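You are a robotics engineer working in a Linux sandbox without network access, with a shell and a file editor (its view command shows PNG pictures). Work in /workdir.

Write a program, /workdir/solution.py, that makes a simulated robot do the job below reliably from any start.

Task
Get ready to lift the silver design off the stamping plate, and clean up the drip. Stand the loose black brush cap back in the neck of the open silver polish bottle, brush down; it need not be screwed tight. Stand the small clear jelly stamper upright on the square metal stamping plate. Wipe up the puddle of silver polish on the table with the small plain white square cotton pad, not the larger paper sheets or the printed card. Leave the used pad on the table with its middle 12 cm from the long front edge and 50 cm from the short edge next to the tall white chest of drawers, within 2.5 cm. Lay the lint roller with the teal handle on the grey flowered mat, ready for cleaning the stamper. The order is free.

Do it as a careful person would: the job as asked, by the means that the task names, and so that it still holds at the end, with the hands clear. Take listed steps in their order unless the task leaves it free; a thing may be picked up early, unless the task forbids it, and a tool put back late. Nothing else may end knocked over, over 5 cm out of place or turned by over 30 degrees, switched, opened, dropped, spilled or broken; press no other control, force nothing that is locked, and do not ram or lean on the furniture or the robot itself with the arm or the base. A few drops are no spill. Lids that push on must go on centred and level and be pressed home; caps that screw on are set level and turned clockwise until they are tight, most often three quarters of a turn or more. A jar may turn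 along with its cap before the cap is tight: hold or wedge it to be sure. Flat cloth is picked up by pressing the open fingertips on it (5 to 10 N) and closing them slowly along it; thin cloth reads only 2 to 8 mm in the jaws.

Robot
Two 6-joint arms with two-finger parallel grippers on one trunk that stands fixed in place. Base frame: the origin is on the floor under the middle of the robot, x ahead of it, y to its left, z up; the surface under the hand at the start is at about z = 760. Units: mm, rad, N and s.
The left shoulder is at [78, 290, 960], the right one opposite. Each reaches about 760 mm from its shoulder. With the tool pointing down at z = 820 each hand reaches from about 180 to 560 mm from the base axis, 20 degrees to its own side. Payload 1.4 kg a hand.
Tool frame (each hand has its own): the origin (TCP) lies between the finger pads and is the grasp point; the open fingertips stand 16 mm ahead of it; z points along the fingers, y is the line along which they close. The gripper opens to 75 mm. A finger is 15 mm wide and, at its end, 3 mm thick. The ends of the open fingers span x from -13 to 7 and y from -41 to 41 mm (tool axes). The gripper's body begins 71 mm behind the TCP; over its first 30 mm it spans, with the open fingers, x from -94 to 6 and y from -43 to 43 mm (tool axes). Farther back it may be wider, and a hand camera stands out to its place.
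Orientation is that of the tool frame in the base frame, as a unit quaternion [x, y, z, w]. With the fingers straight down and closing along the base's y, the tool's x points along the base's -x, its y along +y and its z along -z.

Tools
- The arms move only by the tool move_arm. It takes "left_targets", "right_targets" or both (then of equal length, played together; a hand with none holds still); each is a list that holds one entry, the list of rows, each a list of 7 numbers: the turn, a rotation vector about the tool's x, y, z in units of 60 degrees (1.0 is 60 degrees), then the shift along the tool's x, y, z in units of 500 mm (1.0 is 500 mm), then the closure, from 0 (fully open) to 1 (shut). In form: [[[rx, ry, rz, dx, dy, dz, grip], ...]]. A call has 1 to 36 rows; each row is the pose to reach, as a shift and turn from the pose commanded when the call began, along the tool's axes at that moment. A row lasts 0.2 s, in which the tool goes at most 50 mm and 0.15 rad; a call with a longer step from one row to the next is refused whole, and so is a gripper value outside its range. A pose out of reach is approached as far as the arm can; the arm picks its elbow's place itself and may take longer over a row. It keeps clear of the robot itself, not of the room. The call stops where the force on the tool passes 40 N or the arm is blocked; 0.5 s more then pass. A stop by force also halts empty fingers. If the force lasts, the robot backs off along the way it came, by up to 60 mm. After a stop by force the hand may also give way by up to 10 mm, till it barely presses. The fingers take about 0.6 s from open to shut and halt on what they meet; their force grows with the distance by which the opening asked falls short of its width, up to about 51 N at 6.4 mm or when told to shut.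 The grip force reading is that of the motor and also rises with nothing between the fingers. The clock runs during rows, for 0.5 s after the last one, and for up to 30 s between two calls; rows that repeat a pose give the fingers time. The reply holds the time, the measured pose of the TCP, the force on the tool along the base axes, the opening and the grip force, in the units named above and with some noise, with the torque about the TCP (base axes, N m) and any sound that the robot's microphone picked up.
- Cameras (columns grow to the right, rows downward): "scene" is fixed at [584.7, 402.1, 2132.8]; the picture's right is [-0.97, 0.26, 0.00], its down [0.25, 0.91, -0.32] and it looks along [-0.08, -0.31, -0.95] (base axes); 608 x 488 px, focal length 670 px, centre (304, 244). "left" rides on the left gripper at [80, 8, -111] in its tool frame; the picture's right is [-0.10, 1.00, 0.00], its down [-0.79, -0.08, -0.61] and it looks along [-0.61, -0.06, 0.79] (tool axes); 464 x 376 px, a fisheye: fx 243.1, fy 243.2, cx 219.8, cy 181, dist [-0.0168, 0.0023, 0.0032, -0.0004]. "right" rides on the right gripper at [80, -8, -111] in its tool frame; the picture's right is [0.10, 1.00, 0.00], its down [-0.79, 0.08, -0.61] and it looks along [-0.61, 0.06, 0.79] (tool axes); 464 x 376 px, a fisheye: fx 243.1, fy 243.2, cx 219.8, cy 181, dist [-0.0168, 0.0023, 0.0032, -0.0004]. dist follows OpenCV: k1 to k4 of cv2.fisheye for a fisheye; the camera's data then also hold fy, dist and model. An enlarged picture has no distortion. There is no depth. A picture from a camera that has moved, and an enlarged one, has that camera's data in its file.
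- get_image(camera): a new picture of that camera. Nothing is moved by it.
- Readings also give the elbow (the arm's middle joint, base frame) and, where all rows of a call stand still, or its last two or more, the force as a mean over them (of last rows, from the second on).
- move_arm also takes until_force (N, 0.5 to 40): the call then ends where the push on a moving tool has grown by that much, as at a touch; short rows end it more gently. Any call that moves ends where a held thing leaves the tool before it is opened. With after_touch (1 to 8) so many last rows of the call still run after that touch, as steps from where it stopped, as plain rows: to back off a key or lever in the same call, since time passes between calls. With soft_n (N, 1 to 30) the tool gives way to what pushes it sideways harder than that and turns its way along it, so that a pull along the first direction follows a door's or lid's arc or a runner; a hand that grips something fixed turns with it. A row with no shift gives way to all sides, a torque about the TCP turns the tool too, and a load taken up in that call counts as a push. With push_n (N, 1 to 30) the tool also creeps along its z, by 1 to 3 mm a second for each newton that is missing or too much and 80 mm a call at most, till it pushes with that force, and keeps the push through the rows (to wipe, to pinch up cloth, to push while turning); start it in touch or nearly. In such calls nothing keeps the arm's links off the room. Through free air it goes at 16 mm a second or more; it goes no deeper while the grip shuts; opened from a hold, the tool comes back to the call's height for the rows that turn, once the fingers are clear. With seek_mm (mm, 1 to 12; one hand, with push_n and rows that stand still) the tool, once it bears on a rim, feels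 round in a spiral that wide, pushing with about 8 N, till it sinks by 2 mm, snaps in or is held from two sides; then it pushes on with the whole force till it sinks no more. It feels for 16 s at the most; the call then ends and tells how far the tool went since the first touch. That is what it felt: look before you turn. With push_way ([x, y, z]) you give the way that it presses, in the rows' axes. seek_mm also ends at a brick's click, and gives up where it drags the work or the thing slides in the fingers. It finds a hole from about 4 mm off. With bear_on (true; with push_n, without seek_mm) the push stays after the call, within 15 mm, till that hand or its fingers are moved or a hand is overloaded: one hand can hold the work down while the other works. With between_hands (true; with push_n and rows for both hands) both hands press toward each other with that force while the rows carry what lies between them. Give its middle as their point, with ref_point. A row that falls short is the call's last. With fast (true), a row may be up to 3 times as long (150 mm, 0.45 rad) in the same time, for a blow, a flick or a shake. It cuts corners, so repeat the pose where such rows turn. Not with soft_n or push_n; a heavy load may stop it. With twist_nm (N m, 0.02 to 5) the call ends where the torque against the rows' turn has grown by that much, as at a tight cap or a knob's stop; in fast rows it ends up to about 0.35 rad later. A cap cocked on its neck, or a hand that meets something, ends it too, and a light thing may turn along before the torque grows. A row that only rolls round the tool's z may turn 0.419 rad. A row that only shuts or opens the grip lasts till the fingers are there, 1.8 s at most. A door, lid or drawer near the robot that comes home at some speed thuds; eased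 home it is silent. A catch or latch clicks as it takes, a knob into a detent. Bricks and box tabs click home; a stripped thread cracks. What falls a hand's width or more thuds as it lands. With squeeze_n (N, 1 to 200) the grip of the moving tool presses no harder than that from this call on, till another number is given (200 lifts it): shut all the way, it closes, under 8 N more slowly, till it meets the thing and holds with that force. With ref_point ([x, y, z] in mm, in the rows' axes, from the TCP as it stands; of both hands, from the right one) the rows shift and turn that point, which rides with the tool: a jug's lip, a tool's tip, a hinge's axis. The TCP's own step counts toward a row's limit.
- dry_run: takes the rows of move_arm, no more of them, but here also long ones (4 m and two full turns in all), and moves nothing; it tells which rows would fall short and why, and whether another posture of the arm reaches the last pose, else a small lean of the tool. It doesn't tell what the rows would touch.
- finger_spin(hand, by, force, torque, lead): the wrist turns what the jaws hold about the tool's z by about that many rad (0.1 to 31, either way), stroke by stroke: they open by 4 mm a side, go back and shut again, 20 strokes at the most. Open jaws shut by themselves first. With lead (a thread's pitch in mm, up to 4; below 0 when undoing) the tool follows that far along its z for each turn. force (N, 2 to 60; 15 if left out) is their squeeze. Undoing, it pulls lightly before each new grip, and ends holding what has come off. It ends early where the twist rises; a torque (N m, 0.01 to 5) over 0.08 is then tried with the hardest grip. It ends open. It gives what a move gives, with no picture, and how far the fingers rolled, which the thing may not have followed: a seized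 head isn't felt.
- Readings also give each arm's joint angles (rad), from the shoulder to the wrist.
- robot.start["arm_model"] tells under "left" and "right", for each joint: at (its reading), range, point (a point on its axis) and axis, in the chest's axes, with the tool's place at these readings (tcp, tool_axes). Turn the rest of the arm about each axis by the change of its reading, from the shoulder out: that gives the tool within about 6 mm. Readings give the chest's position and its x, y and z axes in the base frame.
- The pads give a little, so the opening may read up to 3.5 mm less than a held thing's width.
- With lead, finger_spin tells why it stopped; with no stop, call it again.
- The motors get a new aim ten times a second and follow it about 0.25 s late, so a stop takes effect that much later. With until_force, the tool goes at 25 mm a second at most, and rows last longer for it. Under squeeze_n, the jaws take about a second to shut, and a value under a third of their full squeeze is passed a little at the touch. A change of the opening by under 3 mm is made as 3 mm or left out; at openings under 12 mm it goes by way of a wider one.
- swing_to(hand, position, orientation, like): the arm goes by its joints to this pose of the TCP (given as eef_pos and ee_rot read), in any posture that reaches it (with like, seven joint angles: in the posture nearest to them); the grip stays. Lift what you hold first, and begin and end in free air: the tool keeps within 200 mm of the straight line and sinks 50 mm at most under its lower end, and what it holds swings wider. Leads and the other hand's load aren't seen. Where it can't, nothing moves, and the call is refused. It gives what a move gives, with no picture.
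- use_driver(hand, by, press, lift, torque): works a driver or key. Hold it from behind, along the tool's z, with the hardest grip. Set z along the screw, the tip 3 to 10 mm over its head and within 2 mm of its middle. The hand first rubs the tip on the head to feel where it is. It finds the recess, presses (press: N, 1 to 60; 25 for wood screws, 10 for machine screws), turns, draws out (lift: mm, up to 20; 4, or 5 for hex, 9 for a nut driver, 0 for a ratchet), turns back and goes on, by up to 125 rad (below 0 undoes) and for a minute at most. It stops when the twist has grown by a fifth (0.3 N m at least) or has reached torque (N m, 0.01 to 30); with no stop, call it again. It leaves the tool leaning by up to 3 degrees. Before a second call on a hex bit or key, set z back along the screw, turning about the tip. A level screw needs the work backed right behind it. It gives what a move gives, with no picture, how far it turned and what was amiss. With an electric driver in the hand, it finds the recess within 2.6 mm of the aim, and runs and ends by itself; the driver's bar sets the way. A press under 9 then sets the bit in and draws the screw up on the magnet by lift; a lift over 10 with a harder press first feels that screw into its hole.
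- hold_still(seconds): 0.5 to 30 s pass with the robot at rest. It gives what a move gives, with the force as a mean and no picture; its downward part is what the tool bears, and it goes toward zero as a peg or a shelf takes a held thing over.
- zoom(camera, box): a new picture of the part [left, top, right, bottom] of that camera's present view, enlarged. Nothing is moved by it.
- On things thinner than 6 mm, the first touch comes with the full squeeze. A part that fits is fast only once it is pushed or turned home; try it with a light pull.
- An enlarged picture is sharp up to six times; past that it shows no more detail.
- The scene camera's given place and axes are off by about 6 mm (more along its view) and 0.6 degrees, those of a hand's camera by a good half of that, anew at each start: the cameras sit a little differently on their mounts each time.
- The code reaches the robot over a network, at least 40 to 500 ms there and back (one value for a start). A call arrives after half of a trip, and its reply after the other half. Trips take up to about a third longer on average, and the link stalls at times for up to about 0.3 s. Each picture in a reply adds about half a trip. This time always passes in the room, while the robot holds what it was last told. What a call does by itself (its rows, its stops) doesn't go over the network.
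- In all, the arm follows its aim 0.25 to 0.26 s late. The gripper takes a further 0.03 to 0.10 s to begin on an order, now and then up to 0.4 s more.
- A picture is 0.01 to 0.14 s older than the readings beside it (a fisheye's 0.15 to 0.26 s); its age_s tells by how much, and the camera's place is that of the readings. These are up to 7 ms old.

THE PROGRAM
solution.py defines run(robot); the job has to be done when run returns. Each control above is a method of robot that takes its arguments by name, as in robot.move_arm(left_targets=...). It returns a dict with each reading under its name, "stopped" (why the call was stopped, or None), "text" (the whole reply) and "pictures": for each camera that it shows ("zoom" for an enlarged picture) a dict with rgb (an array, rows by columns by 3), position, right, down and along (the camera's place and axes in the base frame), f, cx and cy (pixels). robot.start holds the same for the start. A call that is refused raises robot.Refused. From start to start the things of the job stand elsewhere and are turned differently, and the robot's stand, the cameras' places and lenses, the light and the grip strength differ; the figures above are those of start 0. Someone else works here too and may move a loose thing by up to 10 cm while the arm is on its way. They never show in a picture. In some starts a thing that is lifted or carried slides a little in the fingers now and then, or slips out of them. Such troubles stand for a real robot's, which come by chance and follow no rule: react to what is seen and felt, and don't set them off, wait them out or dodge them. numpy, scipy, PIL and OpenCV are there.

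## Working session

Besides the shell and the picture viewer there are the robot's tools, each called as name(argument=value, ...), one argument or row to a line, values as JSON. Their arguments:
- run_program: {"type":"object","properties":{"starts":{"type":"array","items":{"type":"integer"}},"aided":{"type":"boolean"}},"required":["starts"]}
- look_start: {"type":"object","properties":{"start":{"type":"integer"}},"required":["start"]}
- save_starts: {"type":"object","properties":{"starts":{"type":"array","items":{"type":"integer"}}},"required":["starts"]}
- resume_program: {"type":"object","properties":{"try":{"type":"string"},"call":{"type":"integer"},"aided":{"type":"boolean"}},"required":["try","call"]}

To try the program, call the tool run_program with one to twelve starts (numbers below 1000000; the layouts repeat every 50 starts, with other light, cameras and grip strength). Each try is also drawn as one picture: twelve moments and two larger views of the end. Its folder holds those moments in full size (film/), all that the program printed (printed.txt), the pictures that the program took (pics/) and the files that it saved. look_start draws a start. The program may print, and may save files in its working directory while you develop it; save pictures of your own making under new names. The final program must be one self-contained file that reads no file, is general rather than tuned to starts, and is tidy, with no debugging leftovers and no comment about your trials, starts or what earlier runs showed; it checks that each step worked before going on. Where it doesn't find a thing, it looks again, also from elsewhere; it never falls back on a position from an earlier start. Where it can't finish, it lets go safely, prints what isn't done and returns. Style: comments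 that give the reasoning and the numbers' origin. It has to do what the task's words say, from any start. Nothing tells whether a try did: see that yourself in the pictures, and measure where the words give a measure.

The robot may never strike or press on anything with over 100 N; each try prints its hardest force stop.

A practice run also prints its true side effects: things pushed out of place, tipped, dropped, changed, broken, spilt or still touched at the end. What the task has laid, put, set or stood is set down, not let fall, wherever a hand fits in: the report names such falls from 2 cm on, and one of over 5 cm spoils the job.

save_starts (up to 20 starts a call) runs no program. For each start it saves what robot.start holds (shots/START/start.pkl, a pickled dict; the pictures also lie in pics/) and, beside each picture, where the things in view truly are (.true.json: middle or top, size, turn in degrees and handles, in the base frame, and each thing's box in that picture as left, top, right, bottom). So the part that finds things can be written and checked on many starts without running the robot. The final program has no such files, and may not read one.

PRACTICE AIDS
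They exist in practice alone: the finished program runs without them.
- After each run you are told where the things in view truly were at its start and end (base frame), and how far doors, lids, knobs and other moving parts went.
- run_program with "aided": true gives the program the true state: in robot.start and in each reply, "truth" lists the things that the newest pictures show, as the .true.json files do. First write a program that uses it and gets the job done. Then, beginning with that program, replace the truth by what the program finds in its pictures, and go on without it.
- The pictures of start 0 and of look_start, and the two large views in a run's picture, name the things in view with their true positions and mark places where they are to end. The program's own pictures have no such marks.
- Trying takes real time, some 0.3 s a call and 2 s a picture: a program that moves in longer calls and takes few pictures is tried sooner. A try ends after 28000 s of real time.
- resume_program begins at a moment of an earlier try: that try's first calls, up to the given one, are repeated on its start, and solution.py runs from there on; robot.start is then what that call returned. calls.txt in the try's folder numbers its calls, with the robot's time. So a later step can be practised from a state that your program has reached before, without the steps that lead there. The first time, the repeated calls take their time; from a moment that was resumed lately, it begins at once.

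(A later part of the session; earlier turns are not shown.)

```bash
cd /workdir; cat src/e_things.py src/f_survey.py
```

```text
# ---------------------------------------------------------------- the things' shapes

def lifted(x, z):
    return np.stack([x[..., 0], x[..., 1], z + 0 * x[..., 0]], -1)


class Shape:
    """A kind of thing, known by its outline. Its place is x, y and, unless it is round, a heading.

    The least scores lie between those of the real thing and of the best look-alike on this table.
    """

    headings = ()

    def __init__(self, name, least, least_close):
        self.name, self.least, self.least_close = name, least, least_close

    def blocks(self, x):
        return []

    def fit(self, view, x, reach, edges=None):
        """The place within reach mm of x that fits a view best, and its score."""
        size = np.linalg.norm(lifted(x, MAT_Z) - view.C) / view.f[0]  # mm a pixel
        scale = np.array([1, 1, 1 / self.radius])[:len(x)]
        coarse = max(0.8, reach / 8)
        for blur, step, halvings in ((max(coarse / size, 1.2), coarse, 0), (1.3, coarse / 2, 2)):
            seen = edges or Edges(view, blur)
            x, score = search(lambda x: seen.score(self.lines(x, view.C)), x,
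                              np.minimum(reach, [99, 99, 6 * step][:len(x)]) * scale, step * scale, halvings)
            reach = 2 * step
        return x, score

    def find(self, plan, count=8):
        """The likeliest places in a plan, with their scores, the best first."""
        maps, cue = np.array(self.scans(plan)), self.cue(plan)
        scores, found = maps.max(0) + cue, []
        for _ in range(count):
            row, column = k = np.unravel_index(scores.argmax(), scores.shape)
            cv2.circle(scores, (int(column), int(row)), int(6 / plan.step), -9.0, -1)
            start = np.append(plan.points[k][:2], self.headings[maps[:, row, column].argmax():][:1])
            x, score = self.fit(plan.view, start, 0.8, plan)
            found.append((x, self.judge(plan, x, score + cue[k])))
        return sorted(found, key=lambda f: -f[1])

    def scans(self, plan):
        return [plan.scan(self.lines(np.array([0, 0, angle]), 1e4 * UP)) for angle in self.headings]

    def cue(self, plan):
        """A map of what speaks against a place apart from its outline; 0 where nothing does."""
        return np.zeros_like(plan.relief)

    def judge(self, plan, x, score):
        return score


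class Upright(Shape):
    """A round thing that stands; its rings are (radius, z)."""

    def __init__(self, name, least, least_close, rings, tiers):
        super().__init__(name, least, least_close)
        self.rings, self.tiers = rings, tiers
        self.radius = max(radius for radius, _ in rings)

    def blocks(self, x):
        return [block(x, radius, top) for radius, top in self.tiers]

    def lines(self, x, eye):
        return [arc(lifted(x, z), UP, radius, eye) for radius, z in self.rings]

    def scans(self, plan):
        return [np.mean([plan.scan([ring]) for ring in self.lines(np.zeros(2), np.array([1.0, 0, 1e4]))], 0)]


class Stamper(Upright):
    WAIST = np.interp(np.linspace(0, 5, 21), range(6), [14.7, 14.2, 13.8, 14.2, 15.1, 15.9])[:, None]

    def lines(self, x, eye):
        """A hand camera looks at it slantwise, and so also sees its waist."""
        waist = flanks(lifted(x, 766.0), lifted(x, 796.0), self.WAIST, eye, len(self.WAIST))
        return super().lines(x, eye) + waist * bool(eye[2] < 1500)

    def cue(self, plan):
        """Its rings are faint, but its head is milky: nothing in it is as dark as the bare mat."""
        darkest = cv2.erode(plan.blurred(plan.relief, 1.0), disc(10 / plan.step))
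        return plan.overhead(np.clip(darkest, 0, 0.2), 812.0) - 0.2


class Neck(Upright):
    def lines(self, x, eye):
        """Of the bottle's body, only the near side shows between the fingers."""
        return super().lines(x, eye) + [arc(lifted(x, z), UP, radius, eye, -0.5, 0.5, 9) for radius, z in BODY]


class Square(Shape):
    headings = np.radians(np.arange(0, 90, 3.0))

    def __init__(self, name, least, least_close, side, z):
        super().__init__(name, least, least_close)
        self.radius, self.z = side / 2, z

    def lines(self, x, eye):
        out = [heading(x[..., 2] + k * np.pi / 2)[..., None, :] * self.radius for k in range(5)]
        middle = lifted(x, self.z)[..., None, :]
        return [middle + out[k] + np.linspace(-0.9, 0.9, 21)[:, None] * out[k + 1] for k in range(4)]


class Plate(Square):
    def cue(self, plan):
        """A sheet's corner has two of its sides, but is plain; the plate is etched all over."""
        detail = np.abs(plan.blurred(plan.relief, 0.4) - plan.blurred(plan.relief, 1.0))
        busy = np.minimum(plan.blurred(np.minimum(detail, 0.04), 3) / 0.02, 1)
        return 0.8 * (plan.blurred(busy, 12) - 1)


CAP_RADIUS, CAP_LENGTH, BRUSH_END = 8.15, 32.0, 61.0  # the last counts from the cap's top


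def cap_lines(top, axis, eye):
    """The outline of the cap and its stem; axis points from its top to the brush."""
    mouth = top + CAP_LENGTH * axis
    return [*flanks(top, mouth, CAP_RADIUS, eye, 17), arc(top + 0.8 * axis, axis, 8.0, eye, 1.2, 5.08, 11),
            arc(mouth, axis, CAP_RADIUS, eye, -1.3, 1.3, 11), *flanks(mouth + 3 * axis, mouth + 16 * axis, 2.0, eye, 6)]


class LyingCap(Shape):
    """Its place is that of the middle of its body, which is black and has no pattern."""

    headings = np.radians(np.arange(0, 360, 6.0))
    radius, z = CAP_LENGTH / 2, MAT_Z + 9

    def lines(self, x, eye):
        axis = heading(x[..., 2])
        return cap_lines(lifted(x, self.z) - self.radius * axis, axis, eye)

    def blocks(self, x):
        return [block(x, 0, self.z + CAP_RADIUS, (self.radius, CAP_RADIUS))]

    def cue(self, plan):
        dark = plan.blurred(plan.relief < -0.35, 4)
        return plan.overhead(np.minimum(dark, 0.6), self.z) - 0.6

    def judge(self, plan, x, score):
        along = plan.along(grid(lifted(x, self.z + 3), (13, 6), 1.0, x[2]).transpose(1, 0, 2))
        return score + along.mean() + 2 * np.minimum(along, 0).mean()  # its shading runs lengthwise


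class Roller(Shape):
    """Its heading points from the handle to the roll; its place is where the two meet."""

    radius, z = 106.5, TABLE_Z + 23
    ROLL_RADIUS, ROLL_END = 23.0, 103.0
    HANDLE = ((-104, 7.0), (-88, 11.0), (-60, 10.4), (-14, 7.6))  # place along it, radius

    def lines(self, x, eye):
        middle, axis = lifted(x, self.z), heading(x[..., 2])
        side = unit(np.cross(axis, eye - middle))[..., None, :]
        places = np.linspace(-104, -14, 25)[:, None]
        spine = middle[..., None, :] + places * axis[..., None, :]
        radii = np.interp(places, *zip(*self.HANDLE))
        ends = [middle + s * axis for s in (2.0, self.ROLL_END)]
        return [spine + radii * side, spine - radii * side, arc(middle - 106 * axis, axis, 5.5, eye, 1.6, 4.7, 5),
                *flanks(*ends, self.ROLL_RADIUS, eye, 13),
                *(arc(end, axis, self.ROLL_RADIUS, eye, -1.3, 1.3, 15) for end in ends)]

    def blocks(self, x):
        return [block(x, 0, self.z + 23, (56, self.ROLL_RADIUS), 50), block(x, 0, self.z + 11, (53, 11), -53)]

    def find(self, plan, count=8):
        """Tries each long teal patch as the handle, either way round."""
        hue, saturation, _ = cv2.split(cv2.cvtColor(cv2.GaussianBlur(plan.view.rgb, (0, 0), 1), cv2.COLOR_RGB2HSV))
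        teal = plan.overhead(np.uint8((np.abs(hue - 94.0) < 14) & (saturation > 75)), self.z)
        labels, count = ndimage.label(broad(teal, 3 / plan.step))
        found = []
        for label in range(1, count + 1):
            xy = plan.points[labels == label][:, :2]
            _, spread, (along, _) = np.linalg.svd(xy - xy.mean(0), full_matrices=False)
            length, width = np.sqrt(12 / len(xy)) * spread
            if 70 < length < 135 and 12 < width < 32:
                for axis in (along, -along):
                    start = xy.mean(0) + axis * ((xy - xy.mean(0)) @ axis).min() + self.radius * axis
                    found.append(self.fit(plan.view, np.append(start, np.arctan2(axis[1], axis[0])), 8))
        return sorted(found, key=lambda f: -f[1])


NECK_Z, SEATED_Z = 808.5, 834.2  # the bottle's rim, and the top of the cap in its place
BODY = [(12.75, 787), (13.75, 762.25)]
NECK = Neck("the bottle's neck", None, 0.3, [(4.125, NECK_Z), (5.625, NECK_Z)], [])
BOTTLE = Upright("the open bottle", 0.42, 0.3, NECK.rings + BODY, [(14, 795), (7, NECK_Z)])
CAPPED = Upright("the capped bottle", 0.42, 0.3, [(8.0, SEATED_Z - 0.8)] + BODY, [(14, 795), (8.2, SEATED_Z)])
STAMPER = Stamper("the stamper", 0.27, 0.26, [(14.9, 761.5), (16.7, 799.5), (16.6, 804.25), (13.1, 816)], [(17, 819)])
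NAIL_STAND = Upright("a nail stand", 0.42, 0.3, [(15.85, 762), (11.25, 762)], [(17, 796)])
PLATE = Plate("the plate", 0.3, 0.18, 59.4, MAT_Z + 1)
PAD = Square("the cotton pad", 0.6, 0.12, 55, TABLE_Z + 2)
CAP = LyingCap("the brush cap", 0.55, 0.25)
ROLLER = Roller("the lint roller", 0.55, 0.25)


# ---------------------------------------------------------------- the table as a whole

class Survey:
    """What the scene camera shows while the arms are parked; left tells where hands have left things."""

    def __init__(self, mat, left):
        self.mat = mat
        mat.refresh()
        self.half = np.abs(mat.outline() - mat.centre).max(0)[:2]
        self.near = Plan(mat.views, mat.centre, self.half, 0.4, 25)
        middle, half = at_height(mat.centre + [-130, 40, 0], TABLE_Z), (320, 500)
        self.wide = Plan(mat.scene.cover(corners(middle, half), 0.9), middle, half, 1.0)
        self.places, self.left = {}, left
        for shape in (BOTTLE, CAPPED, PLATE, CAP, STAMPER):
            self.seek(shape, self.near)
        for shape in (ROLLER, PAD):
            self.seek(shape, self.wide)
        known = [x[:2] for x in (self[BOTTLE], self[CAPPED], self[STAMPER]) if x is not None]
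        self.stands = [x for x, score in NAIL_STAND.find(self.near) if score > NAIL_STAND.least
                       and all(np.linalg.norm(x - other) > 20 for other in known)]
        self.clutter = self._clutter()

    def __getitem__(self, shape):
        return self.places.get(shape)

    def seek(self, shape, plan):
        """Notes the place at which a plan shows a thing, if it does.

        Where a hand has just seen it, a fainter outline will do: the soaked pad is as dull as the table.
        """
        found = [(x, score, shape.least) for x, score in shape.find(plan, 12)]
        if shape in self.left:
            found.insert(0, (*shape.fit(plan.view, self.left[shape], 4, plan), 0.7 * shape.least))
        for x, score, least in found:
            if score > least and self._credible(shape, x, score, plan):
                self.places[shape] = x
                return

    def _credible(self, shape, x, score, plan):
        if shape is CAPPED:  # the other bottles have caps, too
            return self[BOTTLE] is None and CAPPED in self.left and np.linalg.norm(x - self.left[CAPPED]) < 110
        if shape is STAMPER:  # other things' rings are like its own
            return all(rival.fit(plan.view, x, 6, plan)[1] < max(0.5, 1.3 * score) for rival in (NAIL_STAND, BOTTLE, CAPPED))
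        if shape is CAP:
            return self[CAPPED] is None
        if shape is PLATE:  # a corner of the mat has two of its sides
            return self.on_mat(lifted(x, MAT_Z), 36)
        return shape is not PAD or not self.on_mat(lifted(x, MAT_Z), 0)  # the sheets lie on the mat

    def on_mat(self, points, margin):
        return (np.abs(self.mat.local(points)) < MAT_HALF - margin).all(-1)

    def around(self):
        """A sharp plan that also takes in the table round the mat."""
        return Plan(self.mat.scene.cover(self.mat.outline(125), 0.4), self.mat.centre, self.half + 125, 0.4)

    def obstacles(self, without=None):
        things = [(shape, x) for shape, x in self.places.items() if shape is not without]
        things += [(NAIL_STAND, x) for x in self.stands]
        return [part for shape, x in things for part in shape.blocks(x)] + self.clutter + [STAND]

    def _clutter(self):
        """Whatever has sharp edges beside and behind the mat, taken as tall as it might be for its width."""
        plan = self.wide
        shade = np.log(plan.view.rgb + 12.0)
        sharp = np.linalg.norm(plan.blurred(shade, 0.9) - plan.blurred(shade, 2.5), axis=2) > 0.04
        sharp &= ndimage.minimum_filter(plan.seen, 15) & ~self.on_mat(plan.points, -9)
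        sharp &= self.mat.local(plan.points)[..., 0] > -MAT_HALF[0] - 10
        for shape, x in self.places.items():
            for distance, _ in shape.blocks(x):
                sharp &= distance(plan.points) > 20
        found = []
        for gap, width, height in ((3, 4, 15), (8, 22, 72), (3, 58, 180)):  # pens, polish bottles, jars
            mask = ndimage.binary_fill_holes(cv2.morphologyEx(np.uint8(broad(sharp, 1)), cv2.MORPH_CLOSE, disc(gap)))
            mask &= ~self.on_mat(plan.points, -9)
            found.append((plan.distance_to(broad(mask, width / 2)), TABLE_Z + height))
        return found

    def bare_mat(self):
        """A function that tells how far points lie inside the part of the mat on which nothing is."""
        plan = self.near
        shade, mat = np.log(grey(plan.view.rgb) + 12), self.on_mat(plan.points, 0) & plan.seen
        pale = np.maximum(plan.relief, shade - np.percentile(shade[mat], 30) - 0.25)
        taken = broad(plan.blurred(pale, 1.0) > 0.3, 14 / plan.step) | ~mat  # sheets and cards
        things = self.obstacles(ROLLER)
        if self[PLATE] is not None:
            things.append(block(self[PLATE], 0, MAT_Z, (30, 30)))
        for distance, _ in things:
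            taken |= distance(plan.points) < 1
        inside = plan.distance_to(taken)
        return lambda points: inside(points) * self.on_mat(points, 0)

    def puddles(self):
        """The patches of polish on the bare table, as their points, the largest first.

        Silver is hardly darker than the table, but bluer by about 8 per cent, also in a shadow.
        """
        plan = self.wide
        shade = np.log(plan.view.rgb + 12.0)
        tint = plan.blurred(shade[..., 2] - shade[..., 0], 1.5)
        tint -= cv2.resize(ndimage.median_filter(tint[::5, ::5], 19), tuple(plan.view.size))
        before_mat = -MAT_HALF[0] - self.mat.local(plan.points)[..., 0]
        bare = ndimage.minimum_filter(plan.seen, 15) & (before_mat > 10) & (before_mat < 215)  # within the table
        things = self.obstacles()[:-1] + ([] if self[PAD] is None else [block(self[PAD], 0, TABLE_Z, (27, 27))])
        for distance, _ in things:
            bare &= distance(plan.points) > 5
        bluish = np.uint8(broad((tint > 0.03) & bare, 2))
        labels, _ = ndimage.label(cv2.morphologyEx(bluish, cv2.MORPH_CLOSE, disc(8)))  # a shadow can split it
        found = []
        for label, box in enumerate(ndimage.find_objects(labels), 1):
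            around = tuple(slice(max(side.start - 8, 0), side.stop + 8) for side in box)
            patch = labels[around] == label
            plain = np.abs(plan.relief[around][cv2.dilate(np.uint8(patch), disc(7)) > 0]) < 0.4
            if patch.sum() > 40 and max(patch.shape) < 120 and plain.mean() > 0.95 and tint[around][patch].max() < 0.2:
                found.append(plan.points[around][patch])
        return sorted(found, key=len, reverse=True)


def table_edge(views, start, out, half):
    """A point of the table's edge and its outward direction, or None.

    It is sought along rays from start outward, up to half to either side. The wooden floor beyond
    the edge is far redder than the table; a shadow's edge makes no such step.
    """
    side, offsets, reach = np.cross(UP, out), np.arange(-half, half + 1, 2.0), np.arange(320.0)
    rgb = mosaic(views, start + offsets[:, None, None] * side + reach[:, None] * out)
    shade = np.log(rgb + 12)
    step = ndimage.gaussian_filter(shade[..., 0] - shade[..., 2], (0.7, 3), order=(0, 1))
    step *= ndimage.minimum_filter1d(rgb.max(2), 17, axis=1) > 0
    first = (step > 0.015).argmax(1)
    k, rise = peak(np.where(np.abs(reach - first[:, None] - 5) <= 8, step, 0))
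    offsets, k = offsets[rise > 0.02], k[rise > 0.02]
    if len(k) < 10:
        return None
    fit = least_squares(lambda v: v[0] + v[1] * offsets - k, [np.median(k), 0], loss="cauchy", f_scale=2, x_scale=[1, 0.01])
    good = np.abs(fit.fun) < 3
    if good.sum() < max(10, 0.6 * len(k)) or abs(fit.x[1]) > 0.2:
        return None
    middle = offsets[good].mean()
    return start + middle * side + (fit.x[0] + fit.x[1] * middle) * out, unit(out - fit.x[1] * side)
```

```bash
cd /workdir; cat src/g_errand.py
```

```text
# ---------------------------------------------------------------- moving a thing

def frame(x):
    """The origin (on the floor) and axes of a thing at a place."""
    return lifted(x, 0.0), turn(2, x[..., 2] if x.shape[-1] > 2 else 0 * x[..., 0])


def compose(outer, inner):
    return outer[0] + (outer[1] @ inner[0][..., None])[..., 0], outer[1] @ inner[1]


def pick_out(arrays, index):
    return tuple(a[index] for a in arrays)


def sight(arm, shape, x, reach):
    """A thing's place as the hand camera shows it, within reach mm of x."""
    points = np.concatenate(shape.lines(x, arm.camera().C))
    view = arm.enlarged(points, 10 + 2 * reach) if shape.radius < 20 else arm.picture()
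    x, score = max((shape.fit(view, x, r) for r in {min(reach, 3), reach}), key=lambda fit: fit[1])
    if score < shape.least_close:
        raise Trouble(f"{shape.name} is not where it was")
    return x


class Errand:
    """Takes a thing from its place to a goal, with the arm and the grip that suit both ends.

    A grip is a pose of the tool in the thing's own frame, a goal is a place for that frame; grips()
    and goals() give many of each, with their costs. BALLS is the thing's shape in its frame.
    """

    PLUMB = 10.0  # the last part of the way down, which has to be vertical
    PARTING = 50.0  # the opening for letting go; the hand sways by some millimetres as it rises
    DOUBT = (0.05, 0.05, 0.08, 0.1)  # against a slide across, between and along the line of sight, and a turn

    def __init__(self, arms, survey):
        self.survey, self.x = survey, survey[self.SHAPE]
        self.obstacles = survey.obstacles(without=self.SHAPE)
        self.targets, self.holding = self.goals(), False
        options = []
        for arm in arms:
            *grips, cost = self.grips(arm)
            picks = compose(frame(self.x), grips)
            cost = cost + stretch(arm, *picks)
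            ok = np.isfinite(cost)
            cost[ok] += crowding(arm, *pick_out(picks, ok), self.OPENING, self.obstacles)
            best = np.argsort(cost)[:min(np.isfinite(cost).sum(), 120)]
            options.append((*self.pair(arm, pick_out(grips, best), cost[best], frame(self.x)), arm))
        self.cost, self.grip, self.goal, self.arm = min(options, key=lambda option: option[0])
        if not np.isfinite(self.cost):
            raise Trouble(f"neither arm can take {self.SHAPE.name} to its place")

    def pair(self, arm, grips, cost, start):
        """The cheapest grip and goal, after their cost. Less turning of the joints is better."""
        *goals, extra = self.targets
        if not len(cost) or not len(extra):
            return np.inf, None, None
        i, j = combinations(np.arange(len(cost)), np.arange(len(extra)))
        places = compose(pick_out(goals, j), pick_out(grips, i))
        way = arm.solve(*places)[0] - arm.solve(*compose(start, grips))[0][i]
        cost = cost[i] + extra[j] + stretch(arm, *places, self.PLUMB) + 0.06 * (way ** 2).sum(-1)
        total, k = cheapest(cost, lambda k: crowding(arm, *pick_out(places, k), self.PARTING, self.obstacles, self.PLUMB))
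        return total, pick_out(grips, i[k]), pick_out(goals, j[k])

    def run(self):
        self.base = frame(self.x)  # the frame over which the hand is
        self.take()
        self.carry()
        self.deliver()

    def over(self, height):
        p, R = compose(self.base, self.grip)
        return raised(self.arm, p, height), R

    def take(self):
        arm = self.arm
        arm.swing([arm.aside(300, 400, 0.5), arm.solve(*self.over(130))[0], arm.solve(*self.over(70))[0]],
                  opening=self.OPENING)
        arm.locate()
        for height, reach in ((35, 12), (16, 3)):
            self.x = sight(arm, self.SHAPE, self.x, reach)
            self.base = frame(self.x)
            arm.approach(*self.over(height))
        arm.settle(self.over(7)[0], (2, 4))
        arm.settle(self.over(0)[0], (3, 1.2))
        self.grasp()

    def grasp(self):
        arm = self.arm
        self.holding = True
        arm.jaws(0, squeeze_n=self.SQUEEZE)
        self.check_hold()
        arm.locate()
        (p, R), (aimed, axes) = arm.pose(), compose(self.base, self.grip)
        self.regrip((p - aimed) @ axes * [1, 0, 1], rotvec(axes.T @ R)[1])  # closing centres it in y

    def regrip(self, shift, angle):
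        """Notes that the tool has shifted on the thing, and turned about the line between its pads."""
        p, R = self.grip
        self.grip = p + R @ shift, R @ turn(1, angle)

    def check_hold(self):
        if not self.WIDTH[0] < self.arm.width() < self.WIDTH[1]:
            raise Trouble(f"{self.SHAPE.name} is not in the fingers as it should be")

    def outline(self, eye):
        return self.SHAPE.lines(0 * self.x, eye)

    def misleading(self, turns):
        """For turns in the fingers, whether the outline would fit the picture for a wrong reason."""
        return False

    def look_at_grip(self, *others):
        """Follows a slide or turn between the pads. Returns the picture, which also shows others."""
        self.check_hold()
        arm, (p, R), eye = self.arm, self.grip, self.arm.mount[0]
        lines = [(line - p) @ R for line in self.outline(p + R @ eye)]
        here, axes = arm.pose()
        points = np.concatenate([here + np.concatenate(lines) @ axes.T, *others])
        view = arm.enlarged(points, 22) if np.ptp(arm.camera().pixels(points), axis=0).max() < 200 else arm.picture()
        along = unit(-eye * [1, 0, 1])
        ways = np.array([np.cross([0, 1, 0], along), [0, 1, 0], along])

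        def score(v):  # faint outlines have look-alikes, so a change has to fit clearly better
            moved = [line @ turn(1, -v[:, 3]) + (v[:, :3] @ ways)[:, None] for line in lines]
            change = (v / [2.0, 0.7, 2.0, 0.06]) ** 2
            return edges.score(moved) - (change / (1 + change)) @ self.DOUBT - self.misleading(v[:, 3])

        slip = np.zeros(4)
        for blur, reach, step, halvings in ((0.6, [10, 0, 9, 0.6], [0.7, 1, 3, 0.03], 0),
                                            (0.2, [0.8, 0.8, 3, 0.03], [0.2, 0.2, 1, 0.01], 2)):
            edges = Edges(view.placed(*arm.mount), max(1.2, blur * view.f[0] / 140))  # blur is in mm
            slip, quality = search(score, slip, reach, step, halvings)
        if quality > 0.8 * self.SHAPE.least_close:  # the fingers hide a part
            self.regrip(-turn(1, -slip[3]) @ (slip[:3] @ ways), -slip[3])
        return view

    def travel(self, base):
        """Carries the thing to over another frame, as low as is clear, so that a slip does no harm."""
        arm, (p, R) = self.arm, self.grip
        load = np.column_stack([(self.BALLS[:, :3] - p) @ R, self.BALLS[:, 3]])
        balls = np.vstack([hand_shape(arm, self.WIDTH[1]), load])
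        ends = [compose(b, self.grip) for b in (self.base, base)]
        for height in (18, 25, 33, 42, 52, 65, 80, 100, 130):
            q = [arm.solve(raised(arm, p, height), R)[0] for p, R in ends]
            if clearance(balls, *arm.true_pose(np.linspace(*q, 40)), self.obstacles + [TABLE]).min() > 11:
                break
        arm.rise(max(self.over(height)[0][2] - arm.pose()[0][2], 10))
        self.check_hold()
        self.base = base
        arm.swing(q[1:], step=25)
        arm.locate()

    def carry(self):
        for _ in range(3):
            self.travel((self.goal[0] + (self.PLUMB - 10) * UP, self.goal[1]))
            before = self.grip
            self.look_at_grip()
            if np.linalg.norm(rotvec(before[1].T @ self.grip[1])) < 0.12:
                return
            cost, _, goal = self.pair(self.arm, [a[None] for a in self.grip], np.zeros(1), self.base)
            if not np.isfinite(cost):
                break
            self.goal = goal
        raise Trouble(f"{self.SHAPE.name} has turned in the fingers")

    def deliver(self):
        self.set_down()

    def set_down(self):
        """Lowers the thing till it is aimed 2 mm into what it stands on; the soft arm takes that up."""
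        self.arm.approach(*self.over(12))
        self.look_at_grip()
        self.arm.settle(self.over(6)[0], (3, 4))
        self.arm.settle(self.over(-2)[0], (6, 3), 2)
        self.let_go()

    def let_go(self):
        self.arm.jaws(self.PARTING)
        self.holding = False

    def release(self):
        """Puts back what is still in the fingers."""
        if self.holding:
            self.PARTING = self.OPENING
            with contextlib.suppress(Trouble):
                self.travel(frame(self.x))
                self.set_down()
        if self.holding:
            self.let_go()


def rod(places, radii, z):
    return np.array([(s, 0, z, r) for s, r in np.broadcast(places, radii)], float)


class StamperErrand(Errand):
    SHAPE, OPENING, SQUEEZE, WIDTH = STAMPER, 50.0, 20, (25, 37)
    BALLS = np.array([(0, 0, z, 18) for z in (775, 789, 803)], float)

    def grips(self, arm):
        """By its widest part, which is above its middle, so that it hangs upright."""
        azimuth, lean = combinations(np.radians(np.arange(0, 360, 7.5)), np.radians(np.arange(-50, 61, 5.0)))
        return np.tile(801 * UP, (len(lean), 1)), leaning(azimuth, lean), lean ** 2

    def goals(self):
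        yaw = np.radians(np.arange(0, 360, 7.5))
        return np.tile(at_height(self.survey[PLATE], PLATE.z - MAT_Z), (len(yaw), 1)), turn(2, yaw), 0 * yaw

    def deliver(self):
        plate = sight(self.arm, PLATE, self.survey[PLATE], 3)
        self.base = at_height(plate, self.base[0][2]), self.base[1]
        self.set_down()


class RollerErrand(Errand):
    SHAPE, OPENING, SQUEEZE, WIDTH, PARTING = ROLLER, 44.0, 40, (10, 26), 44.0
    BALLS = np.vstack([rod(np.arange(-96, 0, 12), 11, ROLLER.z), rod(np.arange(10, 97, 12), 23, ROLLER.z)])

    def grips(self, arm):
        """By the handle, near to the roll, which is the heavy end, but clear of it."""
        way, place, pitch = combinations([1.0, -1.0], np.arange(-28.0, -71, -14), np.radians(np.arange(55, 136, 5.0)))
        R = turn(2, np.arccos(way)) @ grasp_axes(heading(0.0), -UP, pitch, 0 * pitch)
        p = place[:, None] * heading(0.0) + ROLLER.z * UP
        hand, (roll, handle) = hand_shape(arm, self.WIDTH[0]), ROLLER.blocks(np.zeros(3))
        gap = np.minimum(clearance(hand, p, R, [roll]), clearance(hand[hand[:, 2] < -50], p, R, [handle]))
        return p, R, np.where(gap > 6, (place / 70) ** 2 + (pitch - 1.6) ** 2, np.inf)

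    def goals(self):
        """Places with the roll on the bare mat, the roomier the better.

        The handle is held off the ground by the roll, so at need it may jut over a sheet or the edge.
        """
        mat = self.survey.mat
        x, y, yaw = combinations(*(np.arange(-h, h, 8.0) for h in MAT_HALF), np.radians(np.arange(0, 360, 7.5)))
        origin = at_height(mat.centre, MAT_Z - TABLE_Z) + np.stack([x, y, 0 * x], -1) @ turn(2, mat.yaw).T
        points = origin[:, None] + self.BALLS[:, :1] * heading(yaw)[:, None]
        room = self.survey.bare_mat()(points) - self.BALLS[:, 3]
        ok = (room[:, self.BALLS[:, 0] > 0].min(1) > 7) & self.survey.on_mat(points, -15).all(1)
        ok[ok] = clearance(self.BALLS, origin[ok], turn(2, yaw[ok]), self.obstacles) > 8
        return origin[ok], turn(2, yaw[ok]), 4 * np.exp(-np.maximum(room[ok].min(1), -3) / 10)


class CapErrand(Errand):
    SHAPE, OPENING, SQUEEZE, WIDTH, PARTING, PLUMB = CAP, 28.0, 20, (12, 19), 40.0, 46.0
    BALLS = np.vstack([rod([-10, 0, 10], 9, CAP.z), rod(np.arange(18, 44, 5), 3, CAP.z)])
    TOP = np.array([-CAP.radius, 0, CAP.z])

    def grips(self, arm):
        """Slantwise from behind its top, so that the same grip can also hold it upright.

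        The fingertips' corner comes 24 mm from the cap's mouth and 3.5 mm over the mat.
        """
        pitch, roll = combinations(np.radians(np.arange(40, 61, 2.0)), np.radians(np.arange(-20, 21, 2.5)))
        R = grasp_axes(heading(0.0), -UP, pitch, roll)
        inward = np.cos(pitch)[:, None] * R[..., 0] + np.sin(pitch)[:, None] * R[..., 2]
        drop = (5.5 - 11 * np.abs(np.sin(roll))) / np.cos(roll)
        p = self.TOP + [CAP_LENGTH - 24, 0, 0] + drop[:, None] * inward - R @ FINGER[3]
        return p, R, (roll / 0.35) ** 2 + ((pitch - 0.95) / 0.25) ** 2

    def goals(self):
        yaw = np.radians(np.arange(0, 360, 3.0))
        Q = turn(2, yaw) @ turn(1, np.pi / 2)
        return at_height(self.survey[BOTTLE], SEATED_Z) - Q @ self.TOP, Q, 0 * yaw

    def outline(self, eye):
        """Held, the cap hides its stem from the camera, and its sides merge with the fingers."""
        axis = heading(0.0)
        return [arc(self.TOP + 0.8 * axis, axis, 8.0, eye, count=25),
                arc(self.TOP + CAP_LENGTH * axis, axis, CAP_RADIUS, eye, -1.2, 1.2, 25)]

    def misleading(self, turns):
        """With its top turned toward the camera, the arc of its mouth would fall on the top's ring."""
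        return np.arccos(self.grip[1][0, 2]) - turns < 0.68

    def point(self, s):
        """In tool axes, the point of the cap's axis that is s from its top."""
        return (self.TOP + [s, 0, 0] - self.grip[0]) @ self.grip[1]

    def where(self, s):
        """That point, from the middle of the bottle's rim."""
        p, R = self.arm.pose()
        return p + R @ self.point(s) - at_height(self.bottle, NECK_Z)

    def steer(self, s, height, beyond=0.0):
        """Moves that point to a height over the rim, and so far away from the camera; returns the miss."""
        return self.arm.nudge(at_height(self.bottle + beyond * self.away, NECK_Z + height), self.point(s))

    def sight_bottle(self):
        """The neck shows between the fingers while the cap hangs upright a little beyond it.

        Cap and neck are seen in one picture, so that the camera's own errors drop out.
        """
        arm = self.arm
        self.away = unit(self.bottle - arm.camera().C[:2])
        R = arm.pose()[1]
        R = spin(np.cross(R @ (self.point(1) - self.point(0)), -UP)) @ R
        arm.approach(at_height(self.bottle + 9 * self.away, NECK_Z + 22) - R @ self.point(BRUSH_END), R)
        for reach in (3, 6, 9):
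            for _ in range(3):
                if np.linalg.norm(self.steer(BRUSH_END, 20, 9)[:2]) < 1.5:
                    break
            view = self.look_at_grip(np.concatenate(NECK.lines(self.bottle, arm.camera().C)))
            place, score = NECK.fit(view, self.bottle, reach)
            if score > NECK.least_close:
                self.bottle = place
                return
        raise Trouble("the open bottle is not where it was")

    def hover(self, s, beyond=0.0):
        """Brings the brush's end, or the cap's mouth, to just over the rim. Either has 1.3 mm of play.

        The arm's steps scatter by about as much, so it takes several; it ends after a good one.
        They go down bit by bit, since the shoulder would lag by a centimetre if it had to reverse.
        """
        def centred(within):
            miss = self.where(s) - at_height(beyond * self.away, 0)
            return miss[2] < 8 and np.linalg.norm(miss[:2]) < within

        for k, height in enumerate((17, 13, 10, 8, 7, 6, 5.5, 5, 4.5, 4, 3.5, 3, 3, 3, 3, 3)):
            within = 0.35 + 0.035 * k
            self.steer(s, min(height, self.where(s)[2]), beyond)
            if k == 1 or centred(within):
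                self.look_at_grip()
            if centred(within + 0.1):
                return

    def feed_brush(self):
        """Where it comes to rest on the rim, it is tried nearer and farther; the camera tells that worst."""
        for beyond in (0, 1.2, -1.2):
            self.hover(BRUSH_END, beyond)
            for _ in range(2):
                if self.steer(BRUSH_END, -6.5, beyond)[2] < 3.5:
                    break
            self.look_at_grip()
            if self.where(BRUSH_END)[2] < -3:
                return
            self.arm.rise(10)
        raise Trouble("the brush does not find the bottle's neck")

    def top_height(self):
        """How high the top of the let-go cap is; the size of its ring in the picture tells."""
        start = at_height(self.bottle, SEATED_Z + 2)
        view = self.arm.enlarged(arc(start, UP, 16, self.arm.camera().C))
        along = unit(start - view.C)
        side = unit(np.cross(along, UP))
        ways, v = np.array([side, np.cross(along, side), along]), np.zeros(3)
        for blur, reach, step, halvings in ((0.5, [10, 10, 8], [0.6, 0.6, 4], 0), (0.15, [0.6, 0.6, 6], [0.15, 0.15, 1], 1)):
            edges = Edges(view, max(1.2, blur * view.f[0] / 130))  # blur is in mm
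            v, score = search(lambda v: edges.score([arc(start + v @ ways, UP, 8.0, view.C)]), v, reach, step, halvings)
        if score < 0.35:
            raise Trouble("the brush cap is not to be seen on the bottle")
        return (start + v @ ways)[2] + 0.8

    def take_from_rim(self):
        self.steer(CAP_LENGTH, 0)
        self.base = at_height(self.bottle, NECK_Z + CAP_LENGTH) - self.goal[1] @ self.TOP, self.goal[1]
        self.grasp()
        self.arm.glide(self.arm.pose()[0] + 48 * UP)
        self.arm.locate()
        self.look_at_grip()

    def deliver(self):
        """Lets the cap go just over the rim, brush inside; it sinks the last centimetre by itself.

        Pushed down, it would catch on the rim and drag the bottle. On the rim it stands 6 mm higher.
        """
        self.bottle = self.survey[BOTTLE]
        for again in range(4):
            if again:
                self.take_from_rim()
            self.sight_bottle()
            self.feed_brush()
            self.hover(CAP_LENGTH)
            self.let_go()
            if self.top_height() < SEATED_Z + 3:
                return
        raise Trouble("the brush cap stays on the bottle's rim")
```

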